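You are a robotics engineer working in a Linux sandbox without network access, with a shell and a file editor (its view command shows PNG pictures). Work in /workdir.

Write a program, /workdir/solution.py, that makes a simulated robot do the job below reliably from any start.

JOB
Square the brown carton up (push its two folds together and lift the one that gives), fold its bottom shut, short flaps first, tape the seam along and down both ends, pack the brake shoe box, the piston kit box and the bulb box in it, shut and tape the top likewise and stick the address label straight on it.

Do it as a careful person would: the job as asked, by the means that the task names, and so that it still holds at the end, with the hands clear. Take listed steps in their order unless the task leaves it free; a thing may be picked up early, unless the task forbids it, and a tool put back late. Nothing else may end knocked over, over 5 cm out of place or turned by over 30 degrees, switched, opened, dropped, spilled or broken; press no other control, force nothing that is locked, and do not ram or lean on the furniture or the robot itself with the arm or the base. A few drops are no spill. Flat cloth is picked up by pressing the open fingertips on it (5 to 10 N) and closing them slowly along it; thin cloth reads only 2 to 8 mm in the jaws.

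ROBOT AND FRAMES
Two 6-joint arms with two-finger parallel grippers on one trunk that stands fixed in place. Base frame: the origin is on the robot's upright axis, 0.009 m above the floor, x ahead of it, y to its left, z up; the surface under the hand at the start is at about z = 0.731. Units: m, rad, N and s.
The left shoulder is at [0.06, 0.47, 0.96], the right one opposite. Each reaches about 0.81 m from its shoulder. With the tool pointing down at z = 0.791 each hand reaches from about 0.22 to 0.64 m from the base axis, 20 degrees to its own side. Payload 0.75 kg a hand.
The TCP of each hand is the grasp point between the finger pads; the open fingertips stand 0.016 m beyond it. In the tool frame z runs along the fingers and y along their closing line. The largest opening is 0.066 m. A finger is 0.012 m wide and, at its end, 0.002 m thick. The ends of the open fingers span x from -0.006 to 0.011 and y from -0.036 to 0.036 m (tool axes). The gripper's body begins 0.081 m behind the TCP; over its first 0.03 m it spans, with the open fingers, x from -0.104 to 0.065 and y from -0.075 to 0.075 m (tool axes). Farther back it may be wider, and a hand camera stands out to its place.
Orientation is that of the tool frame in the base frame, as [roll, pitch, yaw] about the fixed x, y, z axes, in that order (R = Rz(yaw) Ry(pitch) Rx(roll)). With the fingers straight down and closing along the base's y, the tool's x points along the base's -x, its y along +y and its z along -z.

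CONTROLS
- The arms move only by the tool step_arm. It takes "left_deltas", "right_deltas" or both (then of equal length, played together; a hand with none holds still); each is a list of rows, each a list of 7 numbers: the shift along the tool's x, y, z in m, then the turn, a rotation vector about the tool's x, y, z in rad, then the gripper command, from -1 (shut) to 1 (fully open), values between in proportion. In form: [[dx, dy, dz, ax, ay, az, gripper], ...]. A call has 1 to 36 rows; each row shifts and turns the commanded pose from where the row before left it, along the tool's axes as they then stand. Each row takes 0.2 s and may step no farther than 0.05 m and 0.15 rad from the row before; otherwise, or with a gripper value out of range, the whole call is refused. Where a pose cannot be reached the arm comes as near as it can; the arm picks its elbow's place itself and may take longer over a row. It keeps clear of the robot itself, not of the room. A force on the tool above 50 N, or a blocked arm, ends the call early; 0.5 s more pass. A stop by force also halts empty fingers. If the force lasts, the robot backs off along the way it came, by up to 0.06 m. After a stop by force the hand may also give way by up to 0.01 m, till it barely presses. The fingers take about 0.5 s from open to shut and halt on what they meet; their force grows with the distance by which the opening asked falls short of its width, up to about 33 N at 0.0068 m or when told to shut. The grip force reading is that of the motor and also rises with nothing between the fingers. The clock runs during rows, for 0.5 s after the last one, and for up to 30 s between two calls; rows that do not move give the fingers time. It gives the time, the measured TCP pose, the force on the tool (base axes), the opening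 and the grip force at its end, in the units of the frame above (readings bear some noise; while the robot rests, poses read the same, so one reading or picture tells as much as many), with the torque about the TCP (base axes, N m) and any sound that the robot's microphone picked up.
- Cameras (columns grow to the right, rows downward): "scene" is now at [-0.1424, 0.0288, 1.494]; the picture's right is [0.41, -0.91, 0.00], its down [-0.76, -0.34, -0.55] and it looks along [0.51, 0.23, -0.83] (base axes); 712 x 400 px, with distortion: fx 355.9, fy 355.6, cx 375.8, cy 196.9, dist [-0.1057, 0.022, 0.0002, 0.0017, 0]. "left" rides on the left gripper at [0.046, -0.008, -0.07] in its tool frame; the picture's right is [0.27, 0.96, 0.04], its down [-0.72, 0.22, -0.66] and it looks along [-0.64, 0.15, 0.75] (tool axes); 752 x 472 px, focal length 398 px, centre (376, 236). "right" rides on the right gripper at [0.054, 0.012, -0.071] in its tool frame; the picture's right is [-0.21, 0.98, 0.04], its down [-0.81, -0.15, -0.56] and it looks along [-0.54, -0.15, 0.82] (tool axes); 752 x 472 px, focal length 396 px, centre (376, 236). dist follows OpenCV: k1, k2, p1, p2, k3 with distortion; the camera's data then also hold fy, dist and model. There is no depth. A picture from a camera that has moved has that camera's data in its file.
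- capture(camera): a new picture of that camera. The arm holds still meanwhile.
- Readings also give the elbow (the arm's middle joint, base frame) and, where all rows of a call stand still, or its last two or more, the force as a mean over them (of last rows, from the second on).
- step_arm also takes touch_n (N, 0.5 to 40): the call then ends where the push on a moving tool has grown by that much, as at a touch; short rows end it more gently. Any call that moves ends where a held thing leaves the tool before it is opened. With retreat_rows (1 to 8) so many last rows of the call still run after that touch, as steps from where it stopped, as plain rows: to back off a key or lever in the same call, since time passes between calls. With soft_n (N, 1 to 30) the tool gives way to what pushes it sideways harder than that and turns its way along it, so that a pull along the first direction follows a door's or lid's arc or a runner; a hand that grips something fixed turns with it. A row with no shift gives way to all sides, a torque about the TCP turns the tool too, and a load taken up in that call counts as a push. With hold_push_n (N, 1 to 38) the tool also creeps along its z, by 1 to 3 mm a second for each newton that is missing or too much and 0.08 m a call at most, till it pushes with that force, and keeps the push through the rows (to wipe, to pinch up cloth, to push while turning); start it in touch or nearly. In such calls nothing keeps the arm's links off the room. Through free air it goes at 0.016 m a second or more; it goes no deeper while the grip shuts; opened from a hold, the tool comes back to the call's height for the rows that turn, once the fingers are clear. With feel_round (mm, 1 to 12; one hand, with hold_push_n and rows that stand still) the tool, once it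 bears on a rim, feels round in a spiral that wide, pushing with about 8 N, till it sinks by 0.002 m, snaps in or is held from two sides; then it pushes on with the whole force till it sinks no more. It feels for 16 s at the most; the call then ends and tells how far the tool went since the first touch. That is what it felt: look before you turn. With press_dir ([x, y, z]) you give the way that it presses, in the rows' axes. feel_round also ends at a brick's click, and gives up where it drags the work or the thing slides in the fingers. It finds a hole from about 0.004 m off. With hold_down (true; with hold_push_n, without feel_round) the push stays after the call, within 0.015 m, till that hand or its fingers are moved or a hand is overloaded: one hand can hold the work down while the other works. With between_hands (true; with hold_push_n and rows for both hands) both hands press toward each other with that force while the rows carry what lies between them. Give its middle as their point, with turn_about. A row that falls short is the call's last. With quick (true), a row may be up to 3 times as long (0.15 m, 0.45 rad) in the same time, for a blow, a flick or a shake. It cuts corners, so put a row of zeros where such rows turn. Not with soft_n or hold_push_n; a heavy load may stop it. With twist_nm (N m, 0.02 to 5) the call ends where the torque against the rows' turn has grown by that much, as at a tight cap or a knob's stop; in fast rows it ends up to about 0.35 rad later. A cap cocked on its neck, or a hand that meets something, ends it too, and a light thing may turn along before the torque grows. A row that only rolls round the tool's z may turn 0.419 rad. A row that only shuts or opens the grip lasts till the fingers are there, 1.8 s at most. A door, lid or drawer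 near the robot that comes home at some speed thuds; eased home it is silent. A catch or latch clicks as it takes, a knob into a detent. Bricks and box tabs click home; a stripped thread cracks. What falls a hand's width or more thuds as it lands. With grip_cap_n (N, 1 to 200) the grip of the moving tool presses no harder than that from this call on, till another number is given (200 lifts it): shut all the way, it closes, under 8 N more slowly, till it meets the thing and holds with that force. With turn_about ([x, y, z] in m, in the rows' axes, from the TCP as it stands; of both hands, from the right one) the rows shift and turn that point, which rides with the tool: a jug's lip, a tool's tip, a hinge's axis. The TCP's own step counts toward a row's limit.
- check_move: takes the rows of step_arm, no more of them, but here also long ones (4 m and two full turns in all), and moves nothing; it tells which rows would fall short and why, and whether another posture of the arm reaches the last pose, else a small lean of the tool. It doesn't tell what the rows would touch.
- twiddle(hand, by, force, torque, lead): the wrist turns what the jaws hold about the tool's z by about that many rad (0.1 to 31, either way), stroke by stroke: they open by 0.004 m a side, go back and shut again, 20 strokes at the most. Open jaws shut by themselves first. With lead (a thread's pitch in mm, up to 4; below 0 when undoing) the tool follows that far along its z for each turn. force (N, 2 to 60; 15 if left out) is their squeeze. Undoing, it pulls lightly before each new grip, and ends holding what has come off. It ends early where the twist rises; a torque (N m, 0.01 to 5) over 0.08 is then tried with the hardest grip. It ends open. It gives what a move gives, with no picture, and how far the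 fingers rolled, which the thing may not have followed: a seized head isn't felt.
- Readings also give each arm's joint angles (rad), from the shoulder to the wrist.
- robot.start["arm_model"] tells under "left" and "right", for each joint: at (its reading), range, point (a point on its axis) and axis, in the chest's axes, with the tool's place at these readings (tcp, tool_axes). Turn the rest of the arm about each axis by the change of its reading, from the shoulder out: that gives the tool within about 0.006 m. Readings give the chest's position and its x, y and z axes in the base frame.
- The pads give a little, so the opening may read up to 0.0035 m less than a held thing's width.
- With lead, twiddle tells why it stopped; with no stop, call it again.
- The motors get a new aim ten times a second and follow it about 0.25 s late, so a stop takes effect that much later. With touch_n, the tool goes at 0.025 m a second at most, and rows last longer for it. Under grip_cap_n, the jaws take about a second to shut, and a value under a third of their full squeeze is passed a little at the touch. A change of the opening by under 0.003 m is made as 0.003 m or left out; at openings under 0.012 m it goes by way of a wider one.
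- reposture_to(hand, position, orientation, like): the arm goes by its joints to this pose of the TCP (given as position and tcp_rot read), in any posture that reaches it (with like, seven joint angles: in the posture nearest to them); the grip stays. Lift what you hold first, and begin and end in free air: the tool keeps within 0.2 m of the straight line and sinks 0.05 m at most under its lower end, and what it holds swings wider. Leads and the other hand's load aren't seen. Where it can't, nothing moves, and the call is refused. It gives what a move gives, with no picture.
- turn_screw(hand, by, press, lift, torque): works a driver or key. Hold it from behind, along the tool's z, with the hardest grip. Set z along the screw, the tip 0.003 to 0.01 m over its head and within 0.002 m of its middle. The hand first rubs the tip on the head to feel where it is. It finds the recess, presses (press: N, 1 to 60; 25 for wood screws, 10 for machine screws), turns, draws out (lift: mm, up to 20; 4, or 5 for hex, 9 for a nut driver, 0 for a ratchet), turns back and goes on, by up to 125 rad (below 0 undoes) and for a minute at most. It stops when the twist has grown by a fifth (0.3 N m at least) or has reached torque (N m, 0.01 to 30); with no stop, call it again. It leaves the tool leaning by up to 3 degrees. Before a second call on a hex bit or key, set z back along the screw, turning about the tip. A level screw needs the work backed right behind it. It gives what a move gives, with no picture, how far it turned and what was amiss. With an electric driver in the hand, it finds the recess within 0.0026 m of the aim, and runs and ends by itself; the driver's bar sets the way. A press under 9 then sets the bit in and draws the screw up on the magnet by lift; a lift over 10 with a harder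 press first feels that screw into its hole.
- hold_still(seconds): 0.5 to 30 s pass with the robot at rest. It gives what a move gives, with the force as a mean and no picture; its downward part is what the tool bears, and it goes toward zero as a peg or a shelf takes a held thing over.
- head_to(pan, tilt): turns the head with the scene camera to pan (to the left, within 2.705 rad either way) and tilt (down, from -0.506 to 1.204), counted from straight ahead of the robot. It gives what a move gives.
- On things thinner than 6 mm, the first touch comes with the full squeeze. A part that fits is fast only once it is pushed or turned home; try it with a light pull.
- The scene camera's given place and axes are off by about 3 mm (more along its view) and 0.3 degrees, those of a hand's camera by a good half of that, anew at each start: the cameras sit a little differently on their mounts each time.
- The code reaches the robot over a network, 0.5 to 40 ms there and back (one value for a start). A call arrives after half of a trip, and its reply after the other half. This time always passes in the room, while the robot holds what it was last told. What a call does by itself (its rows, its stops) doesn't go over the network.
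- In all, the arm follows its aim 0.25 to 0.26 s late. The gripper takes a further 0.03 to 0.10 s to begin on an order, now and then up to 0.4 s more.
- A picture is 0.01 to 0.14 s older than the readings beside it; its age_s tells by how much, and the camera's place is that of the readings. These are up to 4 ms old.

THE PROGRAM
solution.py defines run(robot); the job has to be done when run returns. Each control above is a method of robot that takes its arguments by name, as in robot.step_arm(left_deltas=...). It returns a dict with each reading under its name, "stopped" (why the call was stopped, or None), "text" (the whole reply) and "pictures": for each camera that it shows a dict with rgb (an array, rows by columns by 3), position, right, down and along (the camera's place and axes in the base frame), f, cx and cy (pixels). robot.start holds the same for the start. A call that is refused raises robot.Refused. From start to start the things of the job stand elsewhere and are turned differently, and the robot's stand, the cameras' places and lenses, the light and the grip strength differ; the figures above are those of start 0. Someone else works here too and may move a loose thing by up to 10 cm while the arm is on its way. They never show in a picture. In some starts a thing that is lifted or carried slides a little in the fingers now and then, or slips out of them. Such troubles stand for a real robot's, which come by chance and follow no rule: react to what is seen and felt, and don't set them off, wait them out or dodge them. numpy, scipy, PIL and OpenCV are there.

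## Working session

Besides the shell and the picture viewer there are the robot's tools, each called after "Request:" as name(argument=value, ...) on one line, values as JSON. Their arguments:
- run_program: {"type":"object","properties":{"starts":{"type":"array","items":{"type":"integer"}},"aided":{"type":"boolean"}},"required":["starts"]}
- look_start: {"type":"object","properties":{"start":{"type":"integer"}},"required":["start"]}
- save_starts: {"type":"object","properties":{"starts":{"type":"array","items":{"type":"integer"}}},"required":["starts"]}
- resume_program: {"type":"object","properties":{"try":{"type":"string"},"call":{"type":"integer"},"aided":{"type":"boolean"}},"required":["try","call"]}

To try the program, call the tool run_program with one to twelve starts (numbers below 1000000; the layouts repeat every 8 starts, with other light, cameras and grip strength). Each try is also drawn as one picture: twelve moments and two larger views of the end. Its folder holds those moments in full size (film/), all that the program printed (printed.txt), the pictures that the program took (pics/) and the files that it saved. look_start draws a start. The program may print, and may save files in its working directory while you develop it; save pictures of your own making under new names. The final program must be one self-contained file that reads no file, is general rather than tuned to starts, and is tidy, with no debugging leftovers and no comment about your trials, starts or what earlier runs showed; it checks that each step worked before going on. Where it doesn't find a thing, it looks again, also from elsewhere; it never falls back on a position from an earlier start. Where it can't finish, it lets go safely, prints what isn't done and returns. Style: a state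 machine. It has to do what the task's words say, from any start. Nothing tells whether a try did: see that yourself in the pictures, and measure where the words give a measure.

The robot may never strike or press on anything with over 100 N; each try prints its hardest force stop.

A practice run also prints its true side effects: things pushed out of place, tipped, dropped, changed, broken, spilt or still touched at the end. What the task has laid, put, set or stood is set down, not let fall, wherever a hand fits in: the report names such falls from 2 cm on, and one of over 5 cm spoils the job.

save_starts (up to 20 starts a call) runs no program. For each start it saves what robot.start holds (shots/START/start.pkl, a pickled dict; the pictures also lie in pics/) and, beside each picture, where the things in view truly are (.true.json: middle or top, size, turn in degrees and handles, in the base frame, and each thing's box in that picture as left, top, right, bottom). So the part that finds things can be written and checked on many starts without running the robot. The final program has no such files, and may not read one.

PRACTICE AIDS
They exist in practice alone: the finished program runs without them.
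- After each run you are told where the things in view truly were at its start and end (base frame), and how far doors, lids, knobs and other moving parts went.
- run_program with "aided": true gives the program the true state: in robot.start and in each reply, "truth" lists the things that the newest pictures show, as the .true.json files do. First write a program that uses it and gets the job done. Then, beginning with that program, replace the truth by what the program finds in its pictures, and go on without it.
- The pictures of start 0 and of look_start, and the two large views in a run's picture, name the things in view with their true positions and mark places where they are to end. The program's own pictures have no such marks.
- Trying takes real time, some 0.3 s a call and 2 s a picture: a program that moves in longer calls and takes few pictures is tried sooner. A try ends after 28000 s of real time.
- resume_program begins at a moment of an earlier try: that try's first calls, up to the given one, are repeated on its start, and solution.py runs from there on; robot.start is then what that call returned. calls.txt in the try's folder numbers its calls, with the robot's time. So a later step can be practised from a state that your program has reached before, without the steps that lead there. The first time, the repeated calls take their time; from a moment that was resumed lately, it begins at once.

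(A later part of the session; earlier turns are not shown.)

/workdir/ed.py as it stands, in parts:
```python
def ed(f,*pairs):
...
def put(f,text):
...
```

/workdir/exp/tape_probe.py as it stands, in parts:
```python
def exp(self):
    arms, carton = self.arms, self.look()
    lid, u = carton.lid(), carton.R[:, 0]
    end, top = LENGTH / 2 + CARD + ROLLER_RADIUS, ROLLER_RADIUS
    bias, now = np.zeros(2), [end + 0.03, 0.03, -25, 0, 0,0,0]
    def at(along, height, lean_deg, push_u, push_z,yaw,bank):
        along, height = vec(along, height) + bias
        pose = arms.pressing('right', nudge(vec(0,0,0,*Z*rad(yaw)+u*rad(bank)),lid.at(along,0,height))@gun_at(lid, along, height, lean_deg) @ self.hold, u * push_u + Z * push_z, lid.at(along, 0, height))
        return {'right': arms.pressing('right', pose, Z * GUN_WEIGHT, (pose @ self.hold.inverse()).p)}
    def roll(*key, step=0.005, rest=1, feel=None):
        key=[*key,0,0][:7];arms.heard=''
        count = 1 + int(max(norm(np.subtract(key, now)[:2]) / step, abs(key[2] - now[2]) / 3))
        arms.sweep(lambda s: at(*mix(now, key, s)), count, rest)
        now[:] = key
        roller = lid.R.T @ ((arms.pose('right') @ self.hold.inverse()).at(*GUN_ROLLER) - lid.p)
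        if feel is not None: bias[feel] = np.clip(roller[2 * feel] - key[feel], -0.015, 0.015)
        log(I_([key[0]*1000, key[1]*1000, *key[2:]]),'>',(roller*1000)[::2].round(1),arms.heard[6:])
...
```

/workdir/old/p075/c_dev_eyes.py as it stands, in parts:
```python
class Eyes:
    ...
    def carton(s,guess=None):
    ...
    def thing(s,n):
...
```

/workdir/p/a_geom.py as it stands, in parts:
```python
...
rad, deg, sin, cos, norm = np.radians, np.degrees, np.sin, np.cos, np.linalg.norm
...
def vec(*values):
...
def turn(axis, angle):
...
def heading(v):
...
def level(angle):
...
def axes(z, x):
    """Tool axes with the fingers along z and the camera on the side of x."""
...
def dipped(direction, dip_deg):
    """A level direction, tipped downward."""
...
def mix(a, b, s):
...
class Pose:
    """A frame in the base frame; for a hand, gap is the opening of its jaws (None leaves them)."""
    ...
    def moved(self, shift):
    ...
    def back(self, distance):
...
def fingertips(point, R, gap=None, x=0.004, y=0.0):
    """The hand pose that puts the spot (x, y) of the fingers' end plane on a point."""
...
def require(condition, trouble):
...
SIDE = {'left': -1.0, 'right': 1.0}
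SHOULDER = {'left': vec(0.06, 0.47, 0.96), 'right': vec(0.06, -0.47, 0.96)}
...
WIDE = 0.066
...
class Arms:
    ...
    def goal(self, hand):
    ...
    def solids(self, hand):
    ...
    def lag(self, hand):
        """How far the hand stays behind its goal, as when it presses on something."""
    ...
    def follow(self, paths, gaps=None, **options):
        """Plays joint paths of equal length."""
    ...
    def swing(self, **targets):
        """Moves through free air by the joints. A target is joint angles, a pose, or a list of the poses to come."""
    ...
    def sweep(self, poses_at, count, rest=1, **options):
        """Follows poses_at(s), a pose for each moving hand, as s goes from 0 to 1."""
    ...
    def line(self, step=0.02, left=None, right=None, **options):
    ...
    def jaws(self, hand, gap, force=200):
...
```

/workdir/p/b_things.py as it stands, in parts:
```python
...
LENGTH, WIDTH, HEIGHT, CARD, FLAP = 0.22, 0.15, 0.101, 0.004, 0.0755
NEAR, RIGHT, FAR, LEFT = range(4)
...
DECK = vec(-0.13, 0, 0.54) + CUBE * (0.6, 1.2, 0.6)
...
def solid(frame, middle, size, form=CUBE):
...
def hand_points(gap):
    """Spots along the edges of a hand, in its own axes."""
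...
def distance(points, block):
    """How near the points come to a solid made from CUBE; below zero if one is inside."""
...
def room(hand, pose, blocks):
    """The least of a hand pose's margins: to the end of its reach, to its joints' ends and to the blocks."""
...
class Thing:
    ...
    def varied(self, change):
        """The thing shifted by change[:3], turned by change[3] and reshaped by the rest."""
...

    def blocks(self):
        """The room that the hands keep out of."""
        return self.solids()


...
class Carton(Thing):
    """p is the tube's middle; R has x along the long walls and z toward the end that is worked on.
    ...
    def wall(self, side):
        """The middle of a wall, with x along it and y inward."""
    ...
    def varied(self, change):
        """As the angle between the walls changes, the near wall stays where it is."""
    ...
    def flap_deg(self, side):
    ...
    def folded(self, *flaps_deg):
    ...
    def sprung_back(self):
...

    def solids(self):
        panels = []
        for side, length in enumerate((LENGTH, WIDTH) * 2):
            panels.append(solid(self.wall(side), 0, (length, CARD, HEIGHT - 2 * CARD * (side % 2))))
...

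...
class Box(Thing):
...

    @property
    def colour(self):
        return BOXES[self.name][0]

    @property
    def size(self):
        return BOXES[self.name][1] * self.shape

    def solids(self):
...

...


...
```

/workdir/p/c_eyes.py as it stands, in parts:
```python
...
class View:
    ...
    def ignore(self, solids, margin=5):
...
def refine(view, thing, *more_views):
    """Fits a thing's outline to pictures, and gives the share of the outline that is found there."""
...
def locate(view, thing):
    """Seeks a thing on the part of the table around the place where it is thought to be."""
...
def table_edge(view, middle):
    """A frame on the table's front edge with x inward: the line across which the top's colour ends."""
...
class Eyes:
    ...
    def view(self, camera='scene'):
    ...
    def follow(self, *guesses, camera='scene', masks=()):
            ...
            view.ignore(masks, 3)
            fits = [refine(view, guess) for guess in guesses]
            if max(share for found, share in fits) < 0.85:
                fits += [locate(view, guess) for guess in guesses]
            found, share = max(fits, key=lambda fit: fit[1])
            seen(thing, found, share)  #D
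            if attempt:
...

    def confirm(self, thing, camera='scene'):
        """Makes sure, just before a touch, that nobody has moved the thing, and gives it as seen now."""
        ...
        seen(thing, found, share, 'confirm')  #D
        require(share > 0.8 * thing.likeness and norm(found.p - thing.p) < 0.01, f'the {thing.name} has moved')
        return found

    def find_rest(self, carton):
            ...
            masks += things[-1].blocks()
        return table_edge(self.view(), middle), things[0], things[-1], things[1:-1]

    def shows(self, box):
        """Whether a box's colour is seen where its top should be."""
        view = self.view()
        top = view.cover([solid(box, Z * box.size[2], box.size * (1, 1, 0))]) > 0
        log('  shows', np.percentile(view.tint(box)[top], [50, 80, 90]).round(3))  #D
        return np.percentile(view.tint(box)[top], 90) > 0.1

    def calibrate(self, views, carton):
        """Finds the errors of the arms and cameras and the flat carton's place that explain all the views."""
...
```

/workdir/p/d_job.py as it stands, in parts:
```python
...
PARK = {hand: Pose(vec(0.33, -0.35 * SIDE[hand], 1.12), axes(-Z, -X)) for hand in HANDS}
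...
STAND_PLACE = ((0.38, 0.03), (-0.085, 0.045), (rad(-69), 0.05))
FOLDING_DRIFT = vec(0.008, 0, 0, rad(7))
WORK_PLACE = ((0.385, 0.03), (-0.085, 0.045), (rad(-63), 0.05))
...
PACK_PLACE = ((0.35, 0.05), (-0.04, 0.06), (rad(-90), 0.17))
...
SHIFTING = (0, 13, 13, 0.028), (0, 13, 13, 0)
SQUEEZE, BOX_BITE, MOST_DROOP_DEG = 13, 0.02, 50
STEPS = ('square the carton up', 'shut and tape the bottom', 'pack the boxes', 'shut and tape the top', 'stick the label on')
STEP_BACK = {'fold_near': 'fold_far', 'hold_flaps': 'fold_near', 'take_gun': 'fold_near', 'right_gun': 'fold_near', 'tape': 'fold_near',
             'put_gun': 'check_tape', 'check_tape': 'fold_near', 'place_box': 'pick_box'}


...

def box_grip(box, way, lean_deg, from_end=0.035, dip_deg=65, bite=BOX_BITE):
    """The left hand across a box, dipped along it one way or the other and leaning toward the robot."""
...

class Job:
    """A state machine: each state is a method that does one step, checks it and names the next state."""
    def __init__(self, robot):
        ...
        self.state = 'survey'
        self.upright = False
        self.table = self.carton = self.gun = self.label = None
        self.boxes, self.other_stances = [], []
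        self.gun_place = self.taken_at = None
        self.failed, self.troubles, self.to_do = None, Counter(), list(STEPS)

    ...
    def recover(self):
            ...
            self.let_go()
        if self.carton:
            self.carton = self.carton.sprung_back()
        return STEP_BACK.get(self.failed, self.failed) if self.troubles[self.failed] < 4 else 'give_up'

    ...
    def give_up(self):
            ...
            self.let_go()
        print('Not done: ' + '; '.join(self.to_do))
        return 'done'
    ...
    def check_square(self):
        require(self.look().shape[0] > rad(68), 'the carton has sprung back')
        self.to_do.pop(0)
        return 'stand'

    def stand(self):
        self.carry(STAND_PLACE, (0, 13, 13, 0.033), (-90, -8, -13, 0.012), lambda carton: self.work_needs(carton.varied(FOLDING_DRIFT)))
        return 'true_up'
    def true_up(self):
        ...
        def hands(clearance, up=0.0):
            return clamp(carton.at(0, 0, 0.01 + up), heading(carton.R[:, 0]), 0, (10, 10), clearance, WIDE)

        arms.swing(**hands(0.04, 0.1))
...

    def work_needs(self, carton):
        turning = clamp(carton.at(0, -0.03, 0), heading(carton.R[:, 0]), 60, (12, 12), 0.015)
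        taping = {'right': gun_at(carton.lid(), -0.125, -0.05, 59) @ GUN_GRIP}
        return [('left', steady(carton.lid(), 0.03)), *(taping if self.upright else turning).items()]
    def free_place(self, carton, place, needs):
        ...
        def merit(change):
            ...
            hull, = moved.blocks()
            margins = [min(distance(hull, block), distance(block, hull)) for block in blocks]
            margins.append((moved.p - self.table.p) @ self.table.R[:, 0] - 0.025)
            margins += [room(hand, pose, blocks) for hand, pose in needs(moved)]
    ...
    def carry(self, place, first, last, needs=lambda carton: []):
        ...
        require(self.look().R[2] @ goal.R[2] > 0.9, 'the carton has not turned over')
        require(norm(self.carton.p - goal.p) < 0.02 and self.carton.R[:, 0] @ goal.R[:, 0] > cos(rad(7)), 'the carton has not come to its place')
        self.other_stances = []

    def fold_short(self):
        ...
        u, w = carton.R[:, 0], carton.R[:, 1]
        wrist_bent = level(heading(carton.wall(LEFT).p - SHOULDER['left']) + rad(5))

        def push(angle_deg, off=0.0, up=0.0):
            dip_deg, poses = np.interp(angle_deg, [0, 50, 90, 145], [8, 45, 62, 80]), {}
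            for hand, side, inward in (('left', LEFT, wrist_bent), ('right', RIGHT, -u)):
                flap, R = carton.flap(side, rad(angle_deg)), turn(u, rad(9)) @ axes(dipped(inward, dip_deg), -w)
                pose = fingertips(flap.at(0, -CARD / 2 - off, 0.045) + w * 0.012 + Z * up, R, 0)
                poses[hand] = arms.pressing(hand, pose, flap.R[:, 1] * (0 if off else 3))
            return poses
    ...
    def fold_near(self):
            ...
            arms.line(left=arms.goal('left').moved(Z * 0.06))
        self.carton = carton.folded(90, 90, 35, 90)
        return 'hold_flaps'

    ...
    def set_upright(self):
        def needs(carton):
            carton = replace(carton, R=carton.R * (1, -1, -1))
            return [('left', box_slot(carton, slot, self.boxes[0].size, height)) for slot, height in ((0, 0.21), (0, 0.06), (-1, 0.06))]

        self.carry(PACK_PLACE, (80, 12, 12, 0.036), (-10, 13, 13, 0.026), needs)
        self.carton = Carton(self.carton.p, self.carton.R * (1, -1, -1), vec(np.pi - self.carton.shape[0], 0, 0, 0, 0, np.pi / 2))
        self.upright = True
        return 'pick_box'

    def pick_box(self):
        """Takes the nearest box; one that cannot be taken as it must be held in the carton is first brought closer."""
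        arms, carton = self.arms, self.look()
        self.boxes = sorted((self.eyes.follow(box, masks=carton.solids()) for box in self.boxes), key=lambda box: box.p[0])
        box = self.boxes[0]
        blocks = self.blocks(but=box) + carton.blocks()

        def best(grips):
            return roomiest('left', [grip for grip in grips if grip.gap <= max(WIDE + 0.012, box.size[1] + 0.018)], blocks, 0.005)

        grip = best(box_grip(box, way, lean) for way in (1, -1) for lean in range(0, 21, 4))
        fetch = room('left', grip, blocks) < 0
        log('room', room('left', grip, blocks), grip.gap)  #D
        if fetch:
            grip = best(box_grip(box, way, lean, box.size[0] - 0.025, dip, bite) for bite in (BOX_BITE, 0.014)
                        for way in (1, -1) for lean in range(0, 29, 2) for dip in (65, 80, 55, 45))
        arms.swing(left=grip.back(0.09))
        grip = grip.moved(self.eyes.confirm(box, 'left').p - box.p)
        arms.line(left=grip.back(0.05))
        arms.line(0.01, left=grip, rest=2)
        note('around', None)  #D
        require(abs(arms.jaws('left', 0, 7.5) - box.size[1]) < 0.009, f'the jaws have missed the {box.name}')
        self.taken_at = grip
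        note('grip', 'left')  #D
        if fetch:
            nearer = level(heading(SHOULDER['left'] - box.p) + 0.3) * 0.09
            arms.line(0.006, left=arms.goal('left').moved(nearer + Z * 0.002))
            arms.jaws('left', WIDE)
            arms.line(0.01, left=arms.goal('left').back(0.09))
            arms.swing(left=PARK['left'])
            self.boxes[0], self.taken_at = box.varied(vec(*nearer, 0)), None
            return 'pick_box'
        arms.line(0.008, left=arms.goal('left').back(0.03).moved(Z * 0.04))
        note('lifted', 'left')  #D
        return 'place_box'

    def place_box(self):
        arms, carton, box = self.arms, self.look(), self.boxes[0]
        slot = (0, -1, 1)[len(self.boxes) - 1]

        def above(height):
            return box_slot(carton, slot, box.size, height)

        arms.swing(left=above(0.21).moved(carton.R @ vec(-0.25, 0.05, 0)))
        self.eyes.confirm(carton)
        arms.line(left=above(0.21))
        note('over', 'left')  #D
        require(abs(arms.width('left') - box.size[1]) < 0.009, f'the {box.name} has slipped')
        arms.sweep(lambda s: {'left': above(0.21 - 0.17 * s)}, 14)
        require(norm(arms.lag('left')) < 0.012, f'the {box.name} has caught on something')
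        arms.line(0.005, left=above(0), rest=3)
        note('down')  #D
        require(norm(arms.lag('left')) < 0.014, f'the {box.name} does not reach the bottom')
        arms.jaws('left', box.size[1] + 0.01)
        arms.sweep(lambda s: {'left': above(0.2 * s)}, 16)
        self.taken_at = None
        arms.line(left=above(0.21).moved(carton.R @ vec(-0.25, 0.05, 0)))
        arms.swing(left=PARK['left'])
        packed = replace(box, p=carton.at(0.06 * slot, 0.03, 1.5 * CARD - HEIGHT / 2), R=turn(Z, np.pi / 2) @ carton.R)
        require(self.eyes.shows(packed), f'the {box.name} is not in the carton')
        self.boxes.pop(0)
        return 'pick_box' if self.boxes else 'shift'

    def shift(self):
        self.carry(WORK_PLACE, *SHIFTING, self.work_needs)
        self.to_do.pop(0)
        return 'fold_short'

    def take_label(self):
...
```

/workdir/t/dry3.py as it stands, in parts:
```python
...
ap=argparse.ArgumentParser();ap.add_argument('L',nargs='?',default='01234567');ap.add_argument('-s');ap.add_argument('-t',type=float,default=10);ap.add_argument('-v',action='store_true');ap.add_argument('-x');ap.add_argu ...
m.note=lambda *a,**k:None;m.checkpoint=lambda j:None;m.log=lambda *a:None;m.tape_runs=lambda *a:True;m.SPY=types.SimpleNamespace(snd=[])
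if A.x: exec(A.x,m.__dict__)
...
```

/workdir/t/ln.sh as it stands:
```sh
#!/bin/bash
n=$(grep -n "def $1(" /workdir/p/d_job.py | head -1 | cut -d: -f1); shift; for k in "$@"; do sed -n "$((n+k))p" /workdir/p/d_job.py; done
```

View /workdir/t/a.png

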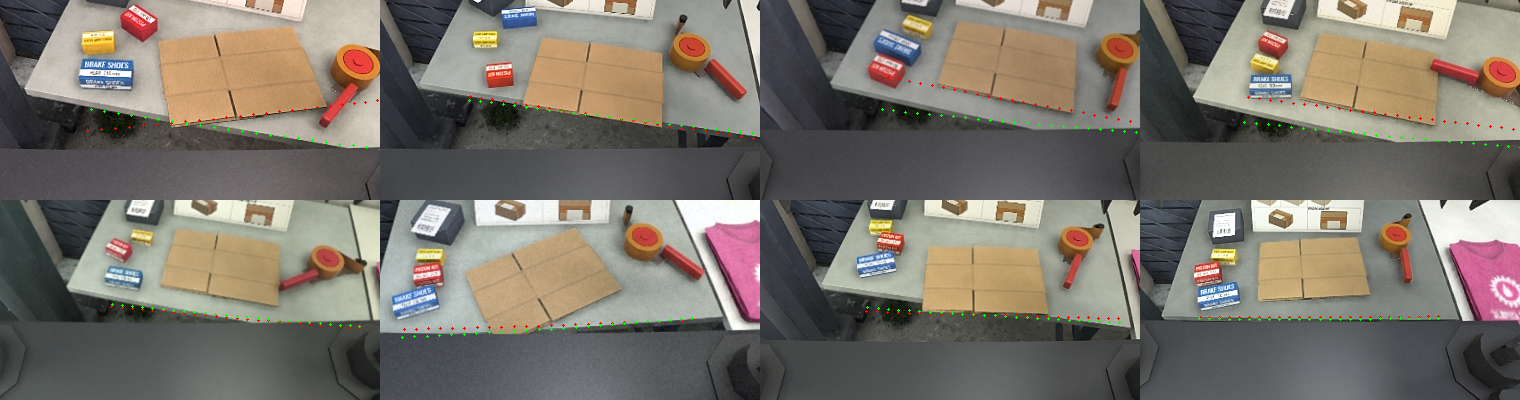

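```bash
cd /workdir && cat > /tmp/e.py <<'E'
from ed import *
ed('c_eyes.py',"""        return table_edge(self.view(), middle), things[0], things[-1], things[1:-1]
""","""        view = self.view()
        view.ignore([*masks, DECK + Z * 0.05])
        return table_edge(view, middle), things[0], things[-1], things[1:-1]
""","""            fits = [refine(view, guess) for guess in guesses]
            if max(share for found, share in fits) < 0.85:
                fits += [locate(view, guess) for guess in guesses]
            found, share = max(fits, key=lambda fit: fit[1])
""","""            fits = [(*refine(view, guess), guess) for guess in guesses]
            if max(fit[1] for fit in fits) < 0.85:
                fits += [(*locate(view, guess), guess) for guess in guesses]
            found, share, _ = max(fits, key=lambda fit: fit[1] - 2 * min(0.06, norm(fit[0].p - fit[2].p)) * (len(guesses) > 1))
""")
s=open('p/c_eyes.py').read();a=s.index('    def shows(');b=s.index('    def calibrate(');open('p/c_eyes.py','w').write(s[:a]+s[b:])
ed('d_job.py',"""        wrist_bent = level(heading(carton.wall(LEFT).p - SHOULDER['left']) + rad(5))
""","""        left_camera = np.sign(w @ (carton.p - SHOULDER['left']))
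""","""            for hand, side, inward in (('left', LEFT, wrist_bent), ('right', RIGHT, -u)):
                flap, R = carton.flap(side, rad(angle_deg)), turn(u, rad(9)) @ axes(dipped(inward, dip_deg), -w)
                pose = fingertips(flap.at(0, -CARD / 2 - off, 0.045) + w * 0.012 + Z * up, R, 0)
""","""            for hand, side, camera in (('left', LEFT, left_camera), ('right', RIGHT, -1)):
                flap, R = carton.flap(side, rad(angle_deg)), turn(u, rad(-9 * camera)) @ axes(dipped(-SIDE[hand] * u, dip_deg), w * camera)
                pose = fingertips(flap.at(0, -CARD / 2 - off, 0.045) + Z * up, R, 0)
""")
E
PYTHONPATH=. python3 /tmp/e.py; cat > t/k2.py <<'E'
exec(open('/workdir/t/h.py').read())
c=Carton(vec(0.4,-0.085,0.86),turn(Z,rad(-67)),rad([90,0,0,0,0,0]));u,w=c.R[:,0],c.R[:,1];S=c.solids()
for off,lean in ((0.012,9),(0,9),(0,5),(0,2),(0.006,6),(-0.006,2)):
    out=[]
    for a in (65,90,110,130,142):
        dip=np.interp(a,[0,50,90,145],[8,45,62,80]);fl=c.flap(RIGHT,rad(a));P=fingertips(fl.at(0,-0.002,0.045)+w*off,turn(u,rad(lean))@axes(dipped(-u,dip),-w),0)
        fl=c.flap(LEFT,rad(a));Q=fingertips(fl.at(0,-0.002,0.045)-w*off,turn(u,rad(-lean))@axes(dipped(u,dip),w),0)
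        pts=solid(P,0,1,hand_points(0));q=solid(Q,0,1,hand_points(0));out.append(I_([distance(pts,S[1])*1000,distance(pts,S[7])*1000,norm(pts[:,None]-q,axis=2).min()*1000]))
    print(off,lean,out)
E
python3 t/k2.py
```

```text
0.012 9 ['19,43,141', '12,43,91', '10,32,68', '9,22,57', '9,17,55']
0 9 ['13,55,141', '0,41,91', '-2,29,68', '-2,19,57', '-2,14,55']
0 5 ['19,51,141', '6,38,91', '5,27,68', '4,18,57', '4,14,55']
0 2 ['23,48,141', '11,37,91', '10,25,68', '10,14,57', '10,9,55']
0.006 6 ['20,46,141', '11,41,91', '9,29,68', '8,19,57', '8,14,55']
-0.006 2 ['20,52,141', '5,34,91', '4,23,68', '4,15,57', '4,10,55']
```

```bash
cd /workdir && cat > /tmp/e.py <<'E'
from ed import *
ed('d_job.py',"rad(-9 * camera)","rad(-2 * camera)")
open('p/y_dev_exp.py','w').write('''
def exp(self):
    arms=self.arms;carton=self.look()
    for fe,bite,force in ((0.037,0.02,7.5),(0.037,0.03,7.5),(0.037,0.035,7.5),(0.037,0.02,9.5),(0.045,0.02,7.5),(0.025,0.033,7.5)):
        box=self.eyes.follow([b for b in self.boxes if 'brake' in b.name][0],masks=carton.solids())
        g=lambda b:box_grip(b,-1,0,fe,65,bite)
        arms.swing(left=g(box).back(0.12))
        box=self.eyes.follow(box,camera='left');grip=g(box)
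        arms.line(left=grip.back(0.05));arms.line(0.01,left=grip,rest=2)
        arms.jaws('left',0,force);p=arms.goal('left')
        arms.line(0.008,left=p.moved(Z*0.07));arms.line(0.03,left=p.moved(Z*0.09+Y*0.06));arms.line(0.03,left=p.moved(Z*0.07),rest=10)
        note((fe,bite,force),'left',arms.reply['left_gripper_force'])
        arms.line(0.008,left=p);arms.jaws('left',WIDE);arms.line(left=grip.back(0.12));arms.swing(left=PARK['left'])
    return 'done'
Job.exp=exp
''')
E
PYTHONPATH=. python3 /tmp/e.py; ./mk2 -r 090_start20 -i 16 -state exp -w 'brake shoe box'
```

```text
resume 090_start20 call 279 pick_box
```

Request:
resume_program(try="090_start20", call=279, aided=true)

```text
start 20: the program ran to its end; ended at 531 s after 8 calls; force stops 1, the hardest at 56 N; side effects: none; picture: runs/091_start20/film.png
truly, at the start (base frame, m): brown carton middle [0.413, -0.099, 0.747], turned -83.0 degrees; brake shoe box middle [0.404, 0.141, 0.767], turned -93.0 degrees; brown carton inside top [0.369, -0.105, 0.824], turned -83.0 degrees; piston kit box middle [0.57, 0.072, 0.769], turned 48.0 degrees; bulb box middle [0.506, 0.171, 0.765], turned 95.0 degrees; address label middle [0.685, 0.166, 0.82], turned -104.0 degrees; brown carton left bottom flap middle [0.324, -0.075, 0.754], turned to 0.0 degrees (shut 90.0, open 0.0); brown carton front bottom flap middle [0.325, -0.11, 0.747], turned to 0.0 degrees (shut 90.0, open 0.0); brown carton left wall middle [0.408, -0.064, 0.754], turned to 2.0 degrees (shut 90.0, open 0.0); brown carton back bottom flap middle [0.344, -0.259, 0.756], turned to 0.0 degrees (shut 90.0, open 0.0); brown carton back wall middle [0.432, -0.248, 0.756], turned to 178.0 degrees (shut 90.0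, open 0.0); brown carton left top flap middle [0.493, -0.054, 0.754], turned to 0.0 degrees (shut 90.0, open 0.0); brown carton front top flap middle [0.501, -0.088, 0.747], turned to 0.0 degrees (shut 90.0, open 0.0); brown carton back top flap middle [0.52, -0.237, 0.756], turned to 0.0 degrees (shut 90.0, open 0.0)
truly, at the end (base frame, m): brown carton middle [0.408, -0.04, 0.798], turned -83.0 degrees; brake shoe box middle [0.404, 0.141, 0.767], turned -93.0 degrees; piston kit box middle [0.57, 0.072, 0.769], turned 48.0 degrees; bulb box middle [0.506, 0.171, 0.765], turned 95.0 degrees; address label middle [0.685, 0.166, 0.82], turned -104.0 degrees; brown carton left top flap middle [0.318, 0.065, 0.882], turned to -0.5 degrees (shut 90.0, open 0.0); brown carton left wall middle [0.318, 0.065, 0.797], turned to 92.2 degrees (shut 90.0, open 0.0); brown carton left bottom flap middle [0.322, 0.027, 0.751], turned to 89.9 degrees (shut 90.0, open 0.0); brown carton front top flap middle [0.408, -0.04, 0.887], turned to 0.3 degrees (shut 90.0, open 0.0); brown carton front bottom flap middle [0.371, -0.045, 0.747], turned to 90.2 degrees (shut 90.0, open 0.0); brown carton back top flap middle [0.255, -0.052, 0.886], turned to -0.0 degrees (shut 90.0, open 0.0); brown carton back wall middle [0.255, -0.053, 0.797], turned to 87.8 degrees (shut 90.0, open 0.0); brown carton right bottom flap middle [0.342, -0.119, 0.751], turned to 89.9 degrees (shut 90.0, open 0.0); label feeder middle [0.711, 0.159, 0.783], turned -104.0 degrees; brown carton right top flap middle [0.345, -0.157, 0.883], turned to 0.1 degrees (shut 90.0, open 0.0); brown carton right wall middle [0.345, -0.157, 0.798], turned to 92.2 degrees (shut 90.0, open 0.0)
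truly, parts that move: brown carton left bottom flap turns from 90 (shut) to 0 (open) degrees: 0 at the start, 0 to 142.6 on the way, 89.9 at the end; brown carton front bottom flap turns from 90 (shut) to 0 (open) degrees: 0 at the start, -0.2 to 90.3 on the way, 90.2 at the end; brown carton left wall turns from 90 (shut) to 0 (open) degrees: 2 at the start, 2 to 135 on the way, 92.2 at the end; brown carton back bottom flap turns from 90 (shut) to 0 (open) degrees: 0 at the start, -0.1 to 90.3 on the way, 90.2 at the end; brown carton back wall turns from 90 (shut) to 0 (open) degrees: 178 at the start, 45 to 178 on the way, 87.8 at the end; brown carton left top flap turns from 90 (shut) to 0 (open) degrees: 0 at the start, -0.5 to 0 on the way, -0.5 at the end; brown carton front top flap turns from 90 (shut) to 0 (open) degrees: 0 at the start, 0 to 4.5 on the way, 0.3 at the end; brown carton back top flap turns from 90 (shut) to 0 (open) degrees: 0 at the start, -2.7 to 0.8 on the way, -0 at the end
exp: stopped in row 6 (left hand): the force on the tool passed its limit at 56 N (the readings are from after the stop); the commanded pose is now the measured one
```

```bash
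cd /workdir && sed -i 's/box_grip(b,-1,0/box_grip(b,1,0/' p/y_dev_exp.py; ./mk2 -r 090_start20 -i 16 -state exp -w 'brake shoe box'
```

```text
resume 090_start20 call 279 pick_box
```

Request:
resume_program(try="090_start20", call=279, aided=true)

```text
start 20: the program ran to its end; ended at 691 s after 85 calls; force stops 0; side effects: none; picture: runs/092_start20/film.png
truly, at the start (base frame, m): brown carton middle [0.413, -0.099, 0.747], turned -83.0 degrees; brake shoe box middle [0.404, 0.141, 0.767], turned -93.0 degrees; brown carton inside top [0.369, -0.105, 0.824], turned -83.0 degrees; piston kit box middle [0.57, 0.072, 0.769], turned 48.0 degrees; bulb box middle [0.506, 0.171, 0.765], turned 95.0 degrees; address label middle [0.685, 0.166, 0.82], turned -104.0 degrees; brown carton left bottom flap middle [0.324, -0.075, 0.754], turned to 0.0 degrees (shut 90.0, open 0.0); brown carton front bottom flap middle [0.325, -0.11, 0.747], turned to 0.0 degrees (shut 90.0, open 0.0); brown carton left wall middle [0.408, -0.064, 0.754], turned to 2.0 degrees (shut 90.0, open 0.0); brown carton back bottom flap middle [0.344, -0.259, 0.756], turned to 0.0 degrees (shut 90.0, open 0.0); brown carton back wall middle [0.432, -0.248, 0.756], turned to 178.0 degrees (shut 90.0, open 0.0); brown carton left top flap middle [0.493, -0.054, 0.754], turned to 0.0 degrees (shut 90.0, open 0.0); brown carton front top flap middle [0.501, -0.088, 0.747], turned to 0.0 degrees (shut 90.0, open 0.0); brown carton back top flap middle [0.52, -0.237, 0.756], turned to 0.0 degrees (shut 90.0, open 0.0)
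truly, at the end (base frame, m): brown carton middle [0.407, -0.048, 0.798], turned -79.0 degrees; brake shoe box middle [0.398, 0.144, 0.767], turned -93.0 degrees; piston kit box middle [0.57, 0.072, 0.769], turned 48.0 degrees; bulb box middle [0.506, 0.171, 0.765], turned 95.0 degrees; address label middle [0.685, 0.166, 0.82], turned -104.0 degrees; brown carton right top flap middle [0.353, -0.169, 0.883], turned to 0.2 degrees (shut 90.0, open 0.0); brown carton back top flap middle [0.255, -0.072, 0.887], turned to 0.0 degrees (shut 90.0, open 0.0); brown carton right wall middle [0.353, -0.17, 0.798], turned to 92.2 degrees (shut 90.0, open 0.0); red tape gun middle [0.388, -0.444, 0.774], turned -46.0 degrees; brown carton left top flap middle [0.31, 0.05, 0.883], turned to 0.5 degrees (shut 90.0, open 0.0); brown carton front top flap middle [0.407, -0.048, 0.887], turned to 1.2 degrees (shut 90.0, open 0.0); brown carton right bottom flap middle [0.347, -0.132, 0.751], turned to 89.9 degrees (shut 90.0, open 0.0); brown carton back wall middle [0.255, -0.072, 0.798], turned to 87.8 degrees (shut 90.0, open 0.0); brown carton left wall middle [0.31, 0.05, 0.798], turned to 92.2 degrees (shut 90.0, open 0.0)
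truly, parts that move: brown carton left bottom flap turns from 90 (shut) to 0 (open) degrees: 0 at the start, 0 to 89.9 on the way, 89.9 at the end; brown carton front bottom flap turns from 90 (shut) to 0 (open) degrees: 0 at the start, 0 to 90.2 on the way, 90.2 at the end; brown carton left wall turns from 90 (shut) to 0 (open) degrees: 2 at the start, 2 to 92.2 on the way, 92.2 at the end; brown carton back bottom flap turns from 90 (shut) to 0 (open) degrees: 0 at the start, 0 to 90.2 on the way, 90.2 at the end; brown carton back wall turns from 90 (shut) to 0 (open) degrees: 178 at the start, 87.8 to 178 on the way, 87.8 at the end; brown carton left top flap turns from 90 (shut) to 0 (open) degrees: 0 at the start, 0 to 0.5 on the way, 0.5 at the end; brown carton front top flap turns from 90 (shut) to 0 (open) degrees: 0 at the start, 0 to 1.2 on the way, 1.2 at the end; brown carton back top flap turns from 90 (shut) to 0 (open) degrees: 0 at the start, 0 to 0 on the way, 0 at the end
```

```bash
cd /workdir && cut -c1-200 runs/092*/log.txt
```

```text
== 0 exp call 279 t=522
  [0] look carto(333,-59,799,-79) by(0,0,0) 88,0,0,3,1,89 0.90 | sq92 bra(404,141,767)-93/0
  [1] look brake(407,138,746,-93) by(0,1,0) 60 0.94 | sq92 bra(404,141,767)-93/0
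  [2] look brake(406,138,746,-93) by(-1,0,0) 60 0.82 l(410,172,895) lag(0,0,-1) F(3,-2,4) w66 | sq92 bra(404,141,767)-93/0
  [3] (0.037, 0.02, 7.5) l(404,123,850) lag(1,-1,4) F(-8,7,-2) w57 | sq92 bra(402,135,821)-92/34 7.4
  [4] look brake(408,139,746,-93) by(0,2,0) 60 0.94 l(329,350,1120) lag(1,0,0) F(0,-2,-6) w66 | sq92 bra(404,142,767)-93/0
  [5] look brake(406,139,746,-93) by(-2,0,0) 60 0.83 l(409,174,884) lag(0,-1,-1) F(2,-1,4) w66 | sq92 bra(404,142,767)-93/0
  [6] (0.037, 0.03, 7.5) l(403,125,840) lag(2,-3,5) F(-8,8,-3) w57 | sq92 bra(401,137,812)-91/56 6.7
  [7] look brake(407,139,746,-93) by(0,2,0) 60 0.94 l(330,352,1121) lag(0,-2,-1) F(2,-1,-4) w66 | sq92 bra(404,142,767)-93/0
  [8] look brake(406,139,746,-93) by(-1,0,0) 60 0.82 l(410,173,879) lag(-1,0,-1) F(3,0,4) w66 | sq92 bra(404,142,767)-93/0
  [9] (0.037, 0.035, 7.5) l(404,125,838) lag(1,-3,2) F(-7,8,1) w57 | sq92 bra(402,138,809)-92/69 7.3
  [10] look brake(405,138,746,-93) by(-3,1,0) 60 0.94 l(330,352,1121) lag(0,-2,-1) F(0,0,-6) w66 | sq92 bra(401,141,767)-93/0
  [11] look brake(404,138,746,-93) by(-2,0,0) 60 0.83 l(406,174,894) lag(1,-2,-1) F(2,0,5) w66 | sq92 bra(401,141,767)-93/0
  [12] (0.037, 0.02, 9.5) l(400,124,850) lag(2,-3,5) F(-8,6,-2) w57 | sq92 bra(398,139,825)-92/21 8.4
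  [13] look brake(405,139,746,-93) by(-3,2,0) 60 0.94 l(330,351,1121) lag(0,-1,-1) F(-1,-1,-6) w66 | sq92 bra(401,141,767)-93/0
  [14] look brake(403,138,746,-93) by(-2,0,0) 60 0.82 l(407,182,894) lag(0,-1,0) F(2,0,3) w66 | sq92 bra(401,141,767)-93/0
  [15] (0.045, 0.02, 7.5) l(401,133,849) lag(1,-3,5) F(-8,6,-3) w57 | sq92 bra(399,144,831)-93/1 7.1
  [16] look brake(404,140,746,-93) by(-4,4,0) 60 0.94 l(331,352,1120) lag(-1,-2,0) F(0,-1,-6) w66 | sq92 bra(400,143,767)-93/0
  [17] look brake(402,140,746,-93) by(-2,0,0) 60 0.82 l(404,165,879) lag(1,-2,2) F(2,1,3) w66 | sq92 bra(400,143,767)-93/0
  [18] (0.025, 0.033, 7.5) l(400,112,844) lag(0,-1,-2) F(-8,5,2) w57 | sq92 bra(399,134,808)-93/59 7.7
== 1 done call 364 t=691
```

```bash
cd /workdir && rm p/y_dev_exp.py; cat > /tmp/e.py <<'E'
from ed import *
ed('b_things.py',"""    def solids(self):
        return [solid(self, Z * self.size[2] / 2, self.size)]
""","""    @property
    def hold(self):
        \"\"\"The fingertips' distance from its end and top and the hand's dip with which both fit in the carton and it hangs level.\"\"\"
        return (0.045, 0.013, 72) if self.size[0] > 0.1 else (0.036, 0.02, 65)

    def solids(self):
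        return [solid(self, Z * self.size[2] / 2, self.size)]
""")
s=open('p/d_job.py').read();a=s.index('def box_grip(');b=s.index('class Job:')
s=s[:a]+'''def box_grip(box, way, lean_deg, from_end, bite, dip_deg):
    """The left hand across a box, dipped along it one way or the other and leaning toward the robot."""
    (length, width, height), along = box.size, box.R[:, 0] * way * np.sign(box.R[:, 0] @ level(rad(-80)))
    lean = rad(lean_deg) * np.sign(np.cross(Z, along) @ (box.p - SHOULDER['left']))
    jut = (bite + width / 2 * abs(sin(lean))) * np.tan(lean)
    top = Pose(box.p + along * (length / 2 - from_end) + Z * height, turn(along, lean))
    gap = width * cos(lean) + abs(jut) + 0.016
    return top @ fingertips(-Z * bite - np.cross(Z, along) * jut / 2, axes(dipped(along, dip_deg), -along), min(gap, WIDE), x=0)


def box_slot(carton, slot, box, height):
    """The left hand with a box at a height over its place: slots 1 and -1 are at the carton's ends, 0 between them."""
    w, (from_end, bite, dip_deg) = carton.R[:, 1], box.hold
    lean, aside, across = mix((rad(12), -0.03, 0.012), (rad(18) * slot, 0.059 * slot, 0.069 - from_end), np.interp(height, [0.075, CROSSING], [1, 0]))
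    spot = carton.at(aside, across, 0.009 - HEIGHT / 2 + height + box.size[2] - bite + abs(sin(lean)) * box.size[1] / 2)
    return fingertips(spot, turn(w, -lean) @ axes(dipped(w, dip_deg), -w), x=0)


'''+s[b:]
open('p/d_job.py','w').write(s)
ed('d_job.py',"SQUEEZE, BOX_BITE, MOST_DROOP_DEG = 13, 0.02, 50","SQUEEZE, CROSSING, MOST_DROOP_DEG = 13, 0.23, 50",
"""            return [('left', box_slot(carton, slot, self.boxes[0].size, height)) for slot, height in ((0, 0.21), (0, 0.06), (-1, 0.06))]
""","""            return [('left', box_slot(carton, -1, self.boxes[0], height)) for height in (0.075, CROSSING)]
""","""        self.carry(PACK_PLACE, (80, 12, 12, 0.036), (-10, 13, 13, 0.026), needs)""","""        self.carry(PACK_PLACE, (80, 12, 12, 0.036), (-10, 13, 13, 0.026), needs)""",
"""            margins = [min(distance(hull, block), distance(block, hull)) for block in blocks]
""","""            margins = [min(distance(hull, block), distance(block, hull)) - 0.02 * (place is PACK_PLACE) for block in blocks]
""")
put('d_job.py','''    def pick_box(self):
        """Takes the nearest box; one that cannot be taken as it must be held in the carton is first brought closer."""
        arms, carton = self.arms, self.look()
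        self.boxes = sorted((self.eyes.follow(box, masks=carton.solids()) for box in self.boxes), key=lambda box: box.p[0])
        box = self.boxes[0]
        blocks = self.blocks(but=box) + carton.blocks()
        direct = [(way, lean, *box.hold) for lean in range(0, 7 if box.size[1] > 0.048 else 13, 2) for way in (1, -1)]
        by_end = [(way, lean, box.size[0] - 0.022, 0.013, dip) for lean in range(0, 29, 2) for dip in (65, 80, 55, 45) for way in (1, -1)]
        manner = max(direct + by_end, key=lambda manner: min(0.001, room('left', box_grip(box, *manner), blocks)))
        log('room', room('left', box_grip(box, *manner), blocks), manner)  #D
        arms.swing(left=box_grip(box, *manner).back(0.11))
        box = self.boxes[0] = self.eyes.confirm(box, 'left', 0.02)
        grip = box_grip(box, *manner)
        arms.line(left=grip.back(0.05))
        arms.line(0.01, left=grip, rest=2)
        note('around', None)  #D
        require(abs(arms.jaws('left', 0, 8.5) - box.size[1]) < 0.009, f'the jaws have missed the {box.name}')
        self.taken_at = grip
        note('grip', 'left')  #D
        if manner not in direct:
            return 'fetch_box'
        arms.line(0.008, left=arms.goal('left').back(0.03).moved(Z * 0.04))
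        note('lifted', 'left')  #D
        return 'place_box'

    def fetch_box(self):
        """Slides the held box to the nearest free spot at which it can be taken for packing."""
        arms, box, grip = self.arms, self.boxes[0], self.arms.goal('left')
        blocks = self.blocks(but=box) + self.carton.blocks()

        def merit(change):
            way = [box.varied(change * s).solids()[0] for s in (0.2, 0.4, 0.6, 0.8, 1)]
            moved = box.varied(change)
            margins = [min(distance(hull, block), distance(block, hull)) for hull in way for block in blocks]
            margins += [room('left', box_grip(moved, 1, 0, *box.hold), blocks), (moved.p - self.table.p) @ self.table.R[:, 0] - 0.05]
            return min(*margins, 0.01) - 0.01 * norm(change * (1, 1, 1, 0.1))

        change = max((vec(x, y, 0, 0) for x in np.arange(-0.24, 0.01, 0.03) for y in np.arange(-0.06, 0.13, 0.03)), key=merit)
        log('fetch', change, merit(change))  #D
        arms.line(0.008, left=grip.moved(change[:3] + Z * 0.002))
        arms.jaws('left', WIDE)
        self.boxes[0], self.taken_at = box.varied(change), None
        arms.line(0.01, left=arms.goal('left').back(0.09))
        arms.swing(left=PARK['left'])
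        return 'pick_box'
''')
put('d_job.py','''    def place_box(self):
        arms, carton, box = self.arms, self.look(), self.boxes[0]
        slot = (0, -1, 1)[len(self.boxes) - 1]
        outside = box_slot(carton, slot, box, CROSSING).moved(carton.R @ vec(-0.22, 0.05, 0))

        def move(a, b, count, rest=1):
            arms.sweep(lambda s: {'left': box_slot(carton, slot, box, a + (b - a) * s)}, count, rest)

        def check():
            require(abs(arms.width('left') - box.size[1]) < 0.009, f'the {box.name} has slipped')
            require(norm(arms.lag('left')) < 0.014, f'the {box.name} has caught on something')
            self.eyes.confirm(carton)

        arms.swing(left=outside)
        arms.line(left=box_slot(carton, slot, box, CROSSING))
        check()
        note('over', 'left')  #D
        move(CROSSING, 0.04, 16)
        check()
        move(0.04, 0, 8, 3)
        check()
        note('down', 'left')  #D
        arms.jaws('left', arms.width('left') + 0.009)
        self.boxes, self.taken_at = self.boxes[1:], None
        move(0, CROSSING, 18)
        arms.line(left=outside)
        arms.swing(left=PARK['left'])
        return 'pick_box' if self.boxes else 'shift'
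''')
ed('c_eyes.py',"def confirm(self, thing, camera='scene'):","def confirm(self, thing, camera='scene', within=0.01):","norm(found.p - thing.p) < 0.01,","norm(found.p - thing.p) < within,")
ed('d_job.py',"""            return clamp(carton.at(0, 0, 0.01 + up), heading(carton.R[:, 0]), 0, (10, 10), clearance, WIDE)
""","""            poses = clamp(carton.at(0, 0, 0.01 + up), heading(carton.R[:, 0]), 0, (10, 10), clearance, WIDE)
            return {hand: replace(pose, R=turn(Z, rad(2)) @ pose.R) for hand, pose in poses.items()}
""","""        if self.carton:
            self.carton = self.carton.sprung_back()
        return STEP_BACK.get(self.failed, self.failed) if""","""        again = STEP_BACK.get(self.failed, self.failed)
        if again.startswith('fold'):
            self.carton = self.carton.sprung_back()
        return again if""")
E
PYTHONPATH=. python3 /tmp/e.py; sed -i "s/st in('pick_box','place_box')\([: ]\)/st in('pick_box','place_box','fetch_box')\1/g" t/dry3.py; OPENBLAS_NUM_THREADS=1 python3 t/dry3.py -s pick_box,place_box,fetch_box,fold_short,set_upright,shift -t 5
```

```text
multiprocessing.pool.RemoteTraceback: 
"""
Traceback (most recent call last):
  File "/workdir/t/dry3.py", line 104, in one
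    st=j.state;j.state=getattr(j,st)()
                       ~~~~~~~~~~~~~^^
  File "s", line 1471, in place_box
  File "s", line 1453, in move
  File "s", line 300, in sweep
  File "s", line 269, in follow
  File "/workdir/t/dry3.py", line 78, in step_arm
    if i%2==0 or i==N-1: s.check(hs)
                         ~~~~~~~^^^^
  File "/workdir/t/dry3.py", line 50, in check
    P={h:s.pts(h) for h in HANDS};lf=W['leaf']
         ~~~~~^^^
  File "/workdir/t/dry3.py", line 38, in pts
    P=forward(h,s.q[h]);g=s.width(h);out=[(n,P.p+(V+Y*g/2*k)@P.R.T) for n,V,k in zip(NAMES,HS,(-1,1,0,0,0,0))];st=s.job.state
                          ~~~~~~~^^^
  File "/workdir/t/dry3.py", line 32, in width
    return max(s.g[h],s.job.boxes[0].size[1] if h=='left' and st in('pick_box','place_box','fetch_box') else 0.022 if h=='right' and st in('take_gun','right_gun','tape','put_gun') else 0.003 if st in('fold_far','fold_near') else 0)
                      ~~~~~~~~~~~^^^
IndexError: list index out of range
"""

The above exception was the direct cause of the following exception:

Traceback (most recent call last):
  File "/workdir/t/dry3.py", line 114, in <module>
    for o in p.imap(one,map(int,A.L)): print(o)
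             ~~~~~~^^^^^^^^^^^^^^^^^^
IndexError: list index out of range
```

```bash
cd /workdir && cat > /tmp/e.py <<'E'
from ed import *
ed('d_job.py',"""        arms, carton = self.arms, self.look()
        self.boxes = sorted(""","""        if not self.boxes:
            self.steps_done = 3
            return 'shift'
        arms, carton = self.arms, self.look()
        self.boxes = sorted(""","return 'pick_box' if self.boxes else 'shift'","return 'pick_box'",
"""        self.to_do.pop(0)
        return 'stand'""","""        self.steps_done = 1
        return 'stand'""","""        self.to_do.pop(0)
        return 'take_label'""","""        self.steps_done += 1
        return 'take_label'""","self.failed, self.troubles, self.to_do = None, Counter(), list(STEPS)","self.failed, self.troubles, self.steps_done = None, Counter(), 0",
"'; '.join(self.to_do)","'; '.join(STEPS[self.steps_done:])",
"""        self.carry(WORK_PLACE, *SHIFTING, self.work_needs)
        self.to_do.pop(0)
        return 'fold_short'
""","""        \"\"\"Brings the carton to where both hands can fold and tape it.\"\"\"
        self.carry(WORK_PLACE if self.upright else STAND_PLACE, *SHIFTING, self.work_needs)
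        return self.next_fold()

    def next_fold(self):
        if min(self.carton.flap_deg(LEFT), self.carton.flap_deg(RIGHT)) < 45:
            return 'fold_short' if self.upright else 'true_up'
        return 'fold_near' if self.far_creased else 'fold_far'

    def check_place(self):
        \"\"\"After a trouble in folding or taping: the flaps have sprung back, and the carton may have been moved.\"\"\"
        self.carton = self.carton.sprung_back()
        return self.next_fold() if self.look().near(self.set_at, 0.025, 12) else 'shift'
""","""        again = STEP_BACK.get(self.failed, self.failed)
        if again.startswith('fold'):
            self.carton = self.carton.sprung_back()
        return again if""","""        return STEP_BACK.get(self.failed, self.failed) if""",
"""STEP_BACK = {'fold_near': 'fold_far', 'hold_flaps': 'fold_near', 'take_gun': 'fold_near', 'right_gun': 'fold_near', 'tape': 'fold_near',
             'put_gun': 'check_tape', 'check_tape': 'fold_near', 'place_box': 'pick_box'}
""","""SHUTTING = ('true_up', 'fold_short', 'fold_far', 'fold_near', 'hold_flaps', 'take_gun', 'right_gun', 'tape', 'check_tape')
STEP_BACK = {**dict.fromkeys(SHUTTING, 'check_place'), 'put_gun': 'check_tape', 'fetch_box': 'pick_box', 'place_box': 'pick_box'}
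""",
"""        self.carry(STAND_PLACE, (0, 13, 13, 0.033), (-90, -8, -13, 0.012), lambda carton: self.work_needs(carton.varied(FOLDING_DRIFT)))""",
"""        self.carry(STAND_PLACE, (0, 13, 13, 0.033), (-90, -8, -13, 0.012), self.work_needs)""",
"""    def work_needs(self, carton):
""","""    def work_needs(self, carton):
        carton = carton if self.upright else carton.varied(FOLDING_DRIFT)
""",
"""        require(norm(self.carton.p - goal.p) < 0.02 and self.carton.R[:, 0] @ goal.R[:, 0] > cos(rad(7)), 'the carton has not come to its place')
        self.other_stances = []
""","""        require(self.carton.near(goal, 0.02, 7), 'the carton has not come to its place')
        self.other_stances, self.set_at = [], goal
""","        self.gun_place = self.taken_at = None\n","        self.gun_place = self.taken_at = self.set_at = None\n",
"        self.upright = False\n","        self.upright = self.far_creased = False\n",
"""        self.upright = True
""","""        self.upright, self.far_creased = True, False
""","""        self.carton = carton.folded(90, 90, 35, 90)
""","""        self.carton, self.far_creased = carton.folded(90, 90, 35, 90), True
""")
ed('b_things.py','''    def blocks(self):
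        """The room that the hands keep out of."""
''','''    def near(self, other, within, within_deg):
        return norm(self.p - other.p) < within and self.R[:, 0] @ other.R[:, 0] > cos(rad(within_deg))

    def blocks(self):
        """The room that the hands keep out of."""
''')
E
PYTHONPATH=. python3 /tmp/e.py; sed -i "s/s.job.boxes\[0\].size\[1\] if h=='left' and/s.job.boxes[0].size[1] if h=='left' and s.g[h]<0.001 and/" t/dry3.py; sed -i "s/^m.note=lambda \*a,\*\*k:None;m.checkpoint=lambda j:None;m.log=lambda \*a:None/m.note=lambda *a,**k:None;m.checkpoint=lambda j:None;m.log=lambda *a:os.environ.get('G') and a[0] in os.environ['G'].split(',') and print(*a)/" t/dry3.py; G=room,fetch OPENBLAS_NUM_THREADS=1 python3 t/dry3.py -s pick_box,place_box,fetch_box,fold_short,set_upright,shift -t 5 | sed 's/np.float64//; s/\(\.[0-9]\{3\}\)[0-9]*/\1/g'
```

```text
room 0.008 (1, 0, 0.045, 0.013, 72)
room 0.010 (1, 0, 0.036, 0.02, 65)
room 0.001 (1, 2, (0.051), 0.013, 45)
fetch [-0.03  0.    0.    0.  ] 0.009
room 0.019 (1, 0, 0.036, 0.02, 65)
room 0.020 (1, 0, 0.045, 0.013, 72)
room 0.017 (1, 0, 0.036, 0.02, 65)
room 0.002 (-1, 0, 0.036, 0.02, 65)
room 0.011 (1, 0, 0.045, 0.013, 72)
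room 0.059 (1, 0, 0.036, 0.02, 65)
room 0.002 (-1, 14, (0.056), 0.013, 80)
fetch [-0.06  0.06  0.    0.  ] 0.009
room 0.020 (1, 0, 0.036, 0.02, 65)
room 0.010 (1, 0, 0.036, 0.02, 65)
room 0.029 (1, 0, 0.045, 0.013, 72)
room 0.002 (-1, 12, (0.059), 0.013, 80)
fetch [-0.03  0.    0.    0.  ] 0.009
room 0.010 (1, 0, 0.036, 0.02, 65)
room 0.023 (1, 0, 0.045, 0.013, 72)
room 0.020 (1, 0, 0.036, 0.02, 65)
room 0.001 (1, 6, 0.036, 0.02, 65)
room 0.023 (1, 0, 0.045, 0.013, 72)
room 0.008 (1, 0, 0.036, 0.02, 65)
room 0.001 (1, 14, (0.053), 0.013, 80)
fetch [-0.03  0.    0.    0.  ] 0.009
room 0.012 (1, 0, 0.036, 0.02, 65)
room 0.019 (1, 0, 0.036, 0.02, 65)
room 0.042 (1, 0, 0.036, 0.02, 65)
room 0.001 (1, 22, (0.084), 0.013, 65)
fetch [-0.09  0.03  0.    0.  ] 0.009
room 0.016 (1, 0, 0.045, 0.013, 72)
room 0.003 (1, 0, 0.045, 0.013, 72)
room 0.009 (1, 0, 0.036, 0.02, 65)
room 0.004 (-1, 6, 0.036, 0.02, 65)
L0 t=888 views 18 (410,-70,-72) (413,-80,-75) (300,-60,-80) (415,-85,-66)
  fold_short: l.q4 1@18
  place_box^: l.cam-flap 2@17, l.motor-flap -1@19, l.rail-flap 3@19, l.cam-wall 2@19
  pick_box^: l.f-feeder 1@17
  fold_short^: l.q4 1@18
L1 t=922 views 20 (380,-115,-72) (380,-80,-86) (333,-40,-100) (355,-40,-66)
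  square: r.reach 4@53
  fold_short: l.q4 -0@18
  place_box^: l.cam-flap 2@17, l.motor-flap -0@19, l.rail-flap 3@19, l.cam-wall 2@19
  pick_box^: l.f-feeder 2@17
  shift^: r.cam-gun -0@33
  fold_short^: l.q4 1@18
  tape^: r.reach -1@45
L2 t=908 views 18 (410,-70,-72) (397,-80,-86) (367,-20,-90) (415,-85,-66)
  fold_short: l.q4 1@18
  place_box^: l.cam-flap 2@17, l.motor-flap -0@19, l.rail-flap 3@19, l.cam-wall 2@19
  pick_box^: l.f-feeder 1@17, l.q2 5@17
  fold_short^: l.q4 1@18
L3 t=897 views 20 (400,-55,-72) (397,-53,-86) (367,-20,-90) (415,-40,-63)
  square: r.reach 4@53
  fold_short: l.q4 1@18
  place_box^: l.cam-flap 2@17, l.motor-flap -0@19, l.rail-flap 3@24, l.cam-wall 3@19
  pick_box^: l.f-feeder 3@17
  fold_short^: l.q4 1@18
L4 t=907 views 16 (380,-100,-72) (380,-80,-86) (300,-60,-90) (415,-85,-66)
  fold_short: l.q4 -0@18
  place_box^: l.cam-flap 2@17, l.motor-flap -0@19, l.rail-flap 3@19, l.cam-wall 2@19, l.wrist-flap 5@19
  pick_box^: l.reach -4@13, l.q2 4@17
  shift^: r.q6 1@23
  fold_short^: l.q4 1@18
L5 t=937 views 18 (390,-85,-72) (380,-80,-86) (350,-40,-90) (415,-85,-66)
  fold_short: l.q4 0@18
  place_box^: l.cam-flap 2@17, l.rail-flap 3@19, l.motor-flap -2@19, l.cam-wall 2@19, l.wrist-flap 4@19
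  pick_box^: l.f-feeder 2@17
  fold_short^: l.q4 1@18
L6 t=912 views 16 (410,-85,-72) (380,-107,-86) (317,-40,-80) (415,-85,-66)
  square: l.reach 4@41
  fold_short: l.q4 1@18
  place_box^: l.cam-flap 2@19, l.rail-flap 3@19, l.motor-flap -0@19, l.cam-wall 3@19
  pick_box^: l.reach 0@17, l.q2 3@17
  fold_short^: l.q4 1@18
L7 t=884 views 16 (410,-100,-69) (380,-80,-86) (300,-80,-90) (415,-85,-66)
  fold_short: l.q4 -0@18
  place_box^: l.cam-flap 2@17, l.motor-flap -2@19, l.rail-flap 3@17, l.cam-wall 2@19, l.wrist-flap 4@19, l.reach 4@13
  pick_box^: l.reach -9@13, l.q2 2@17
  fold_short^: l.q4 1@18
```

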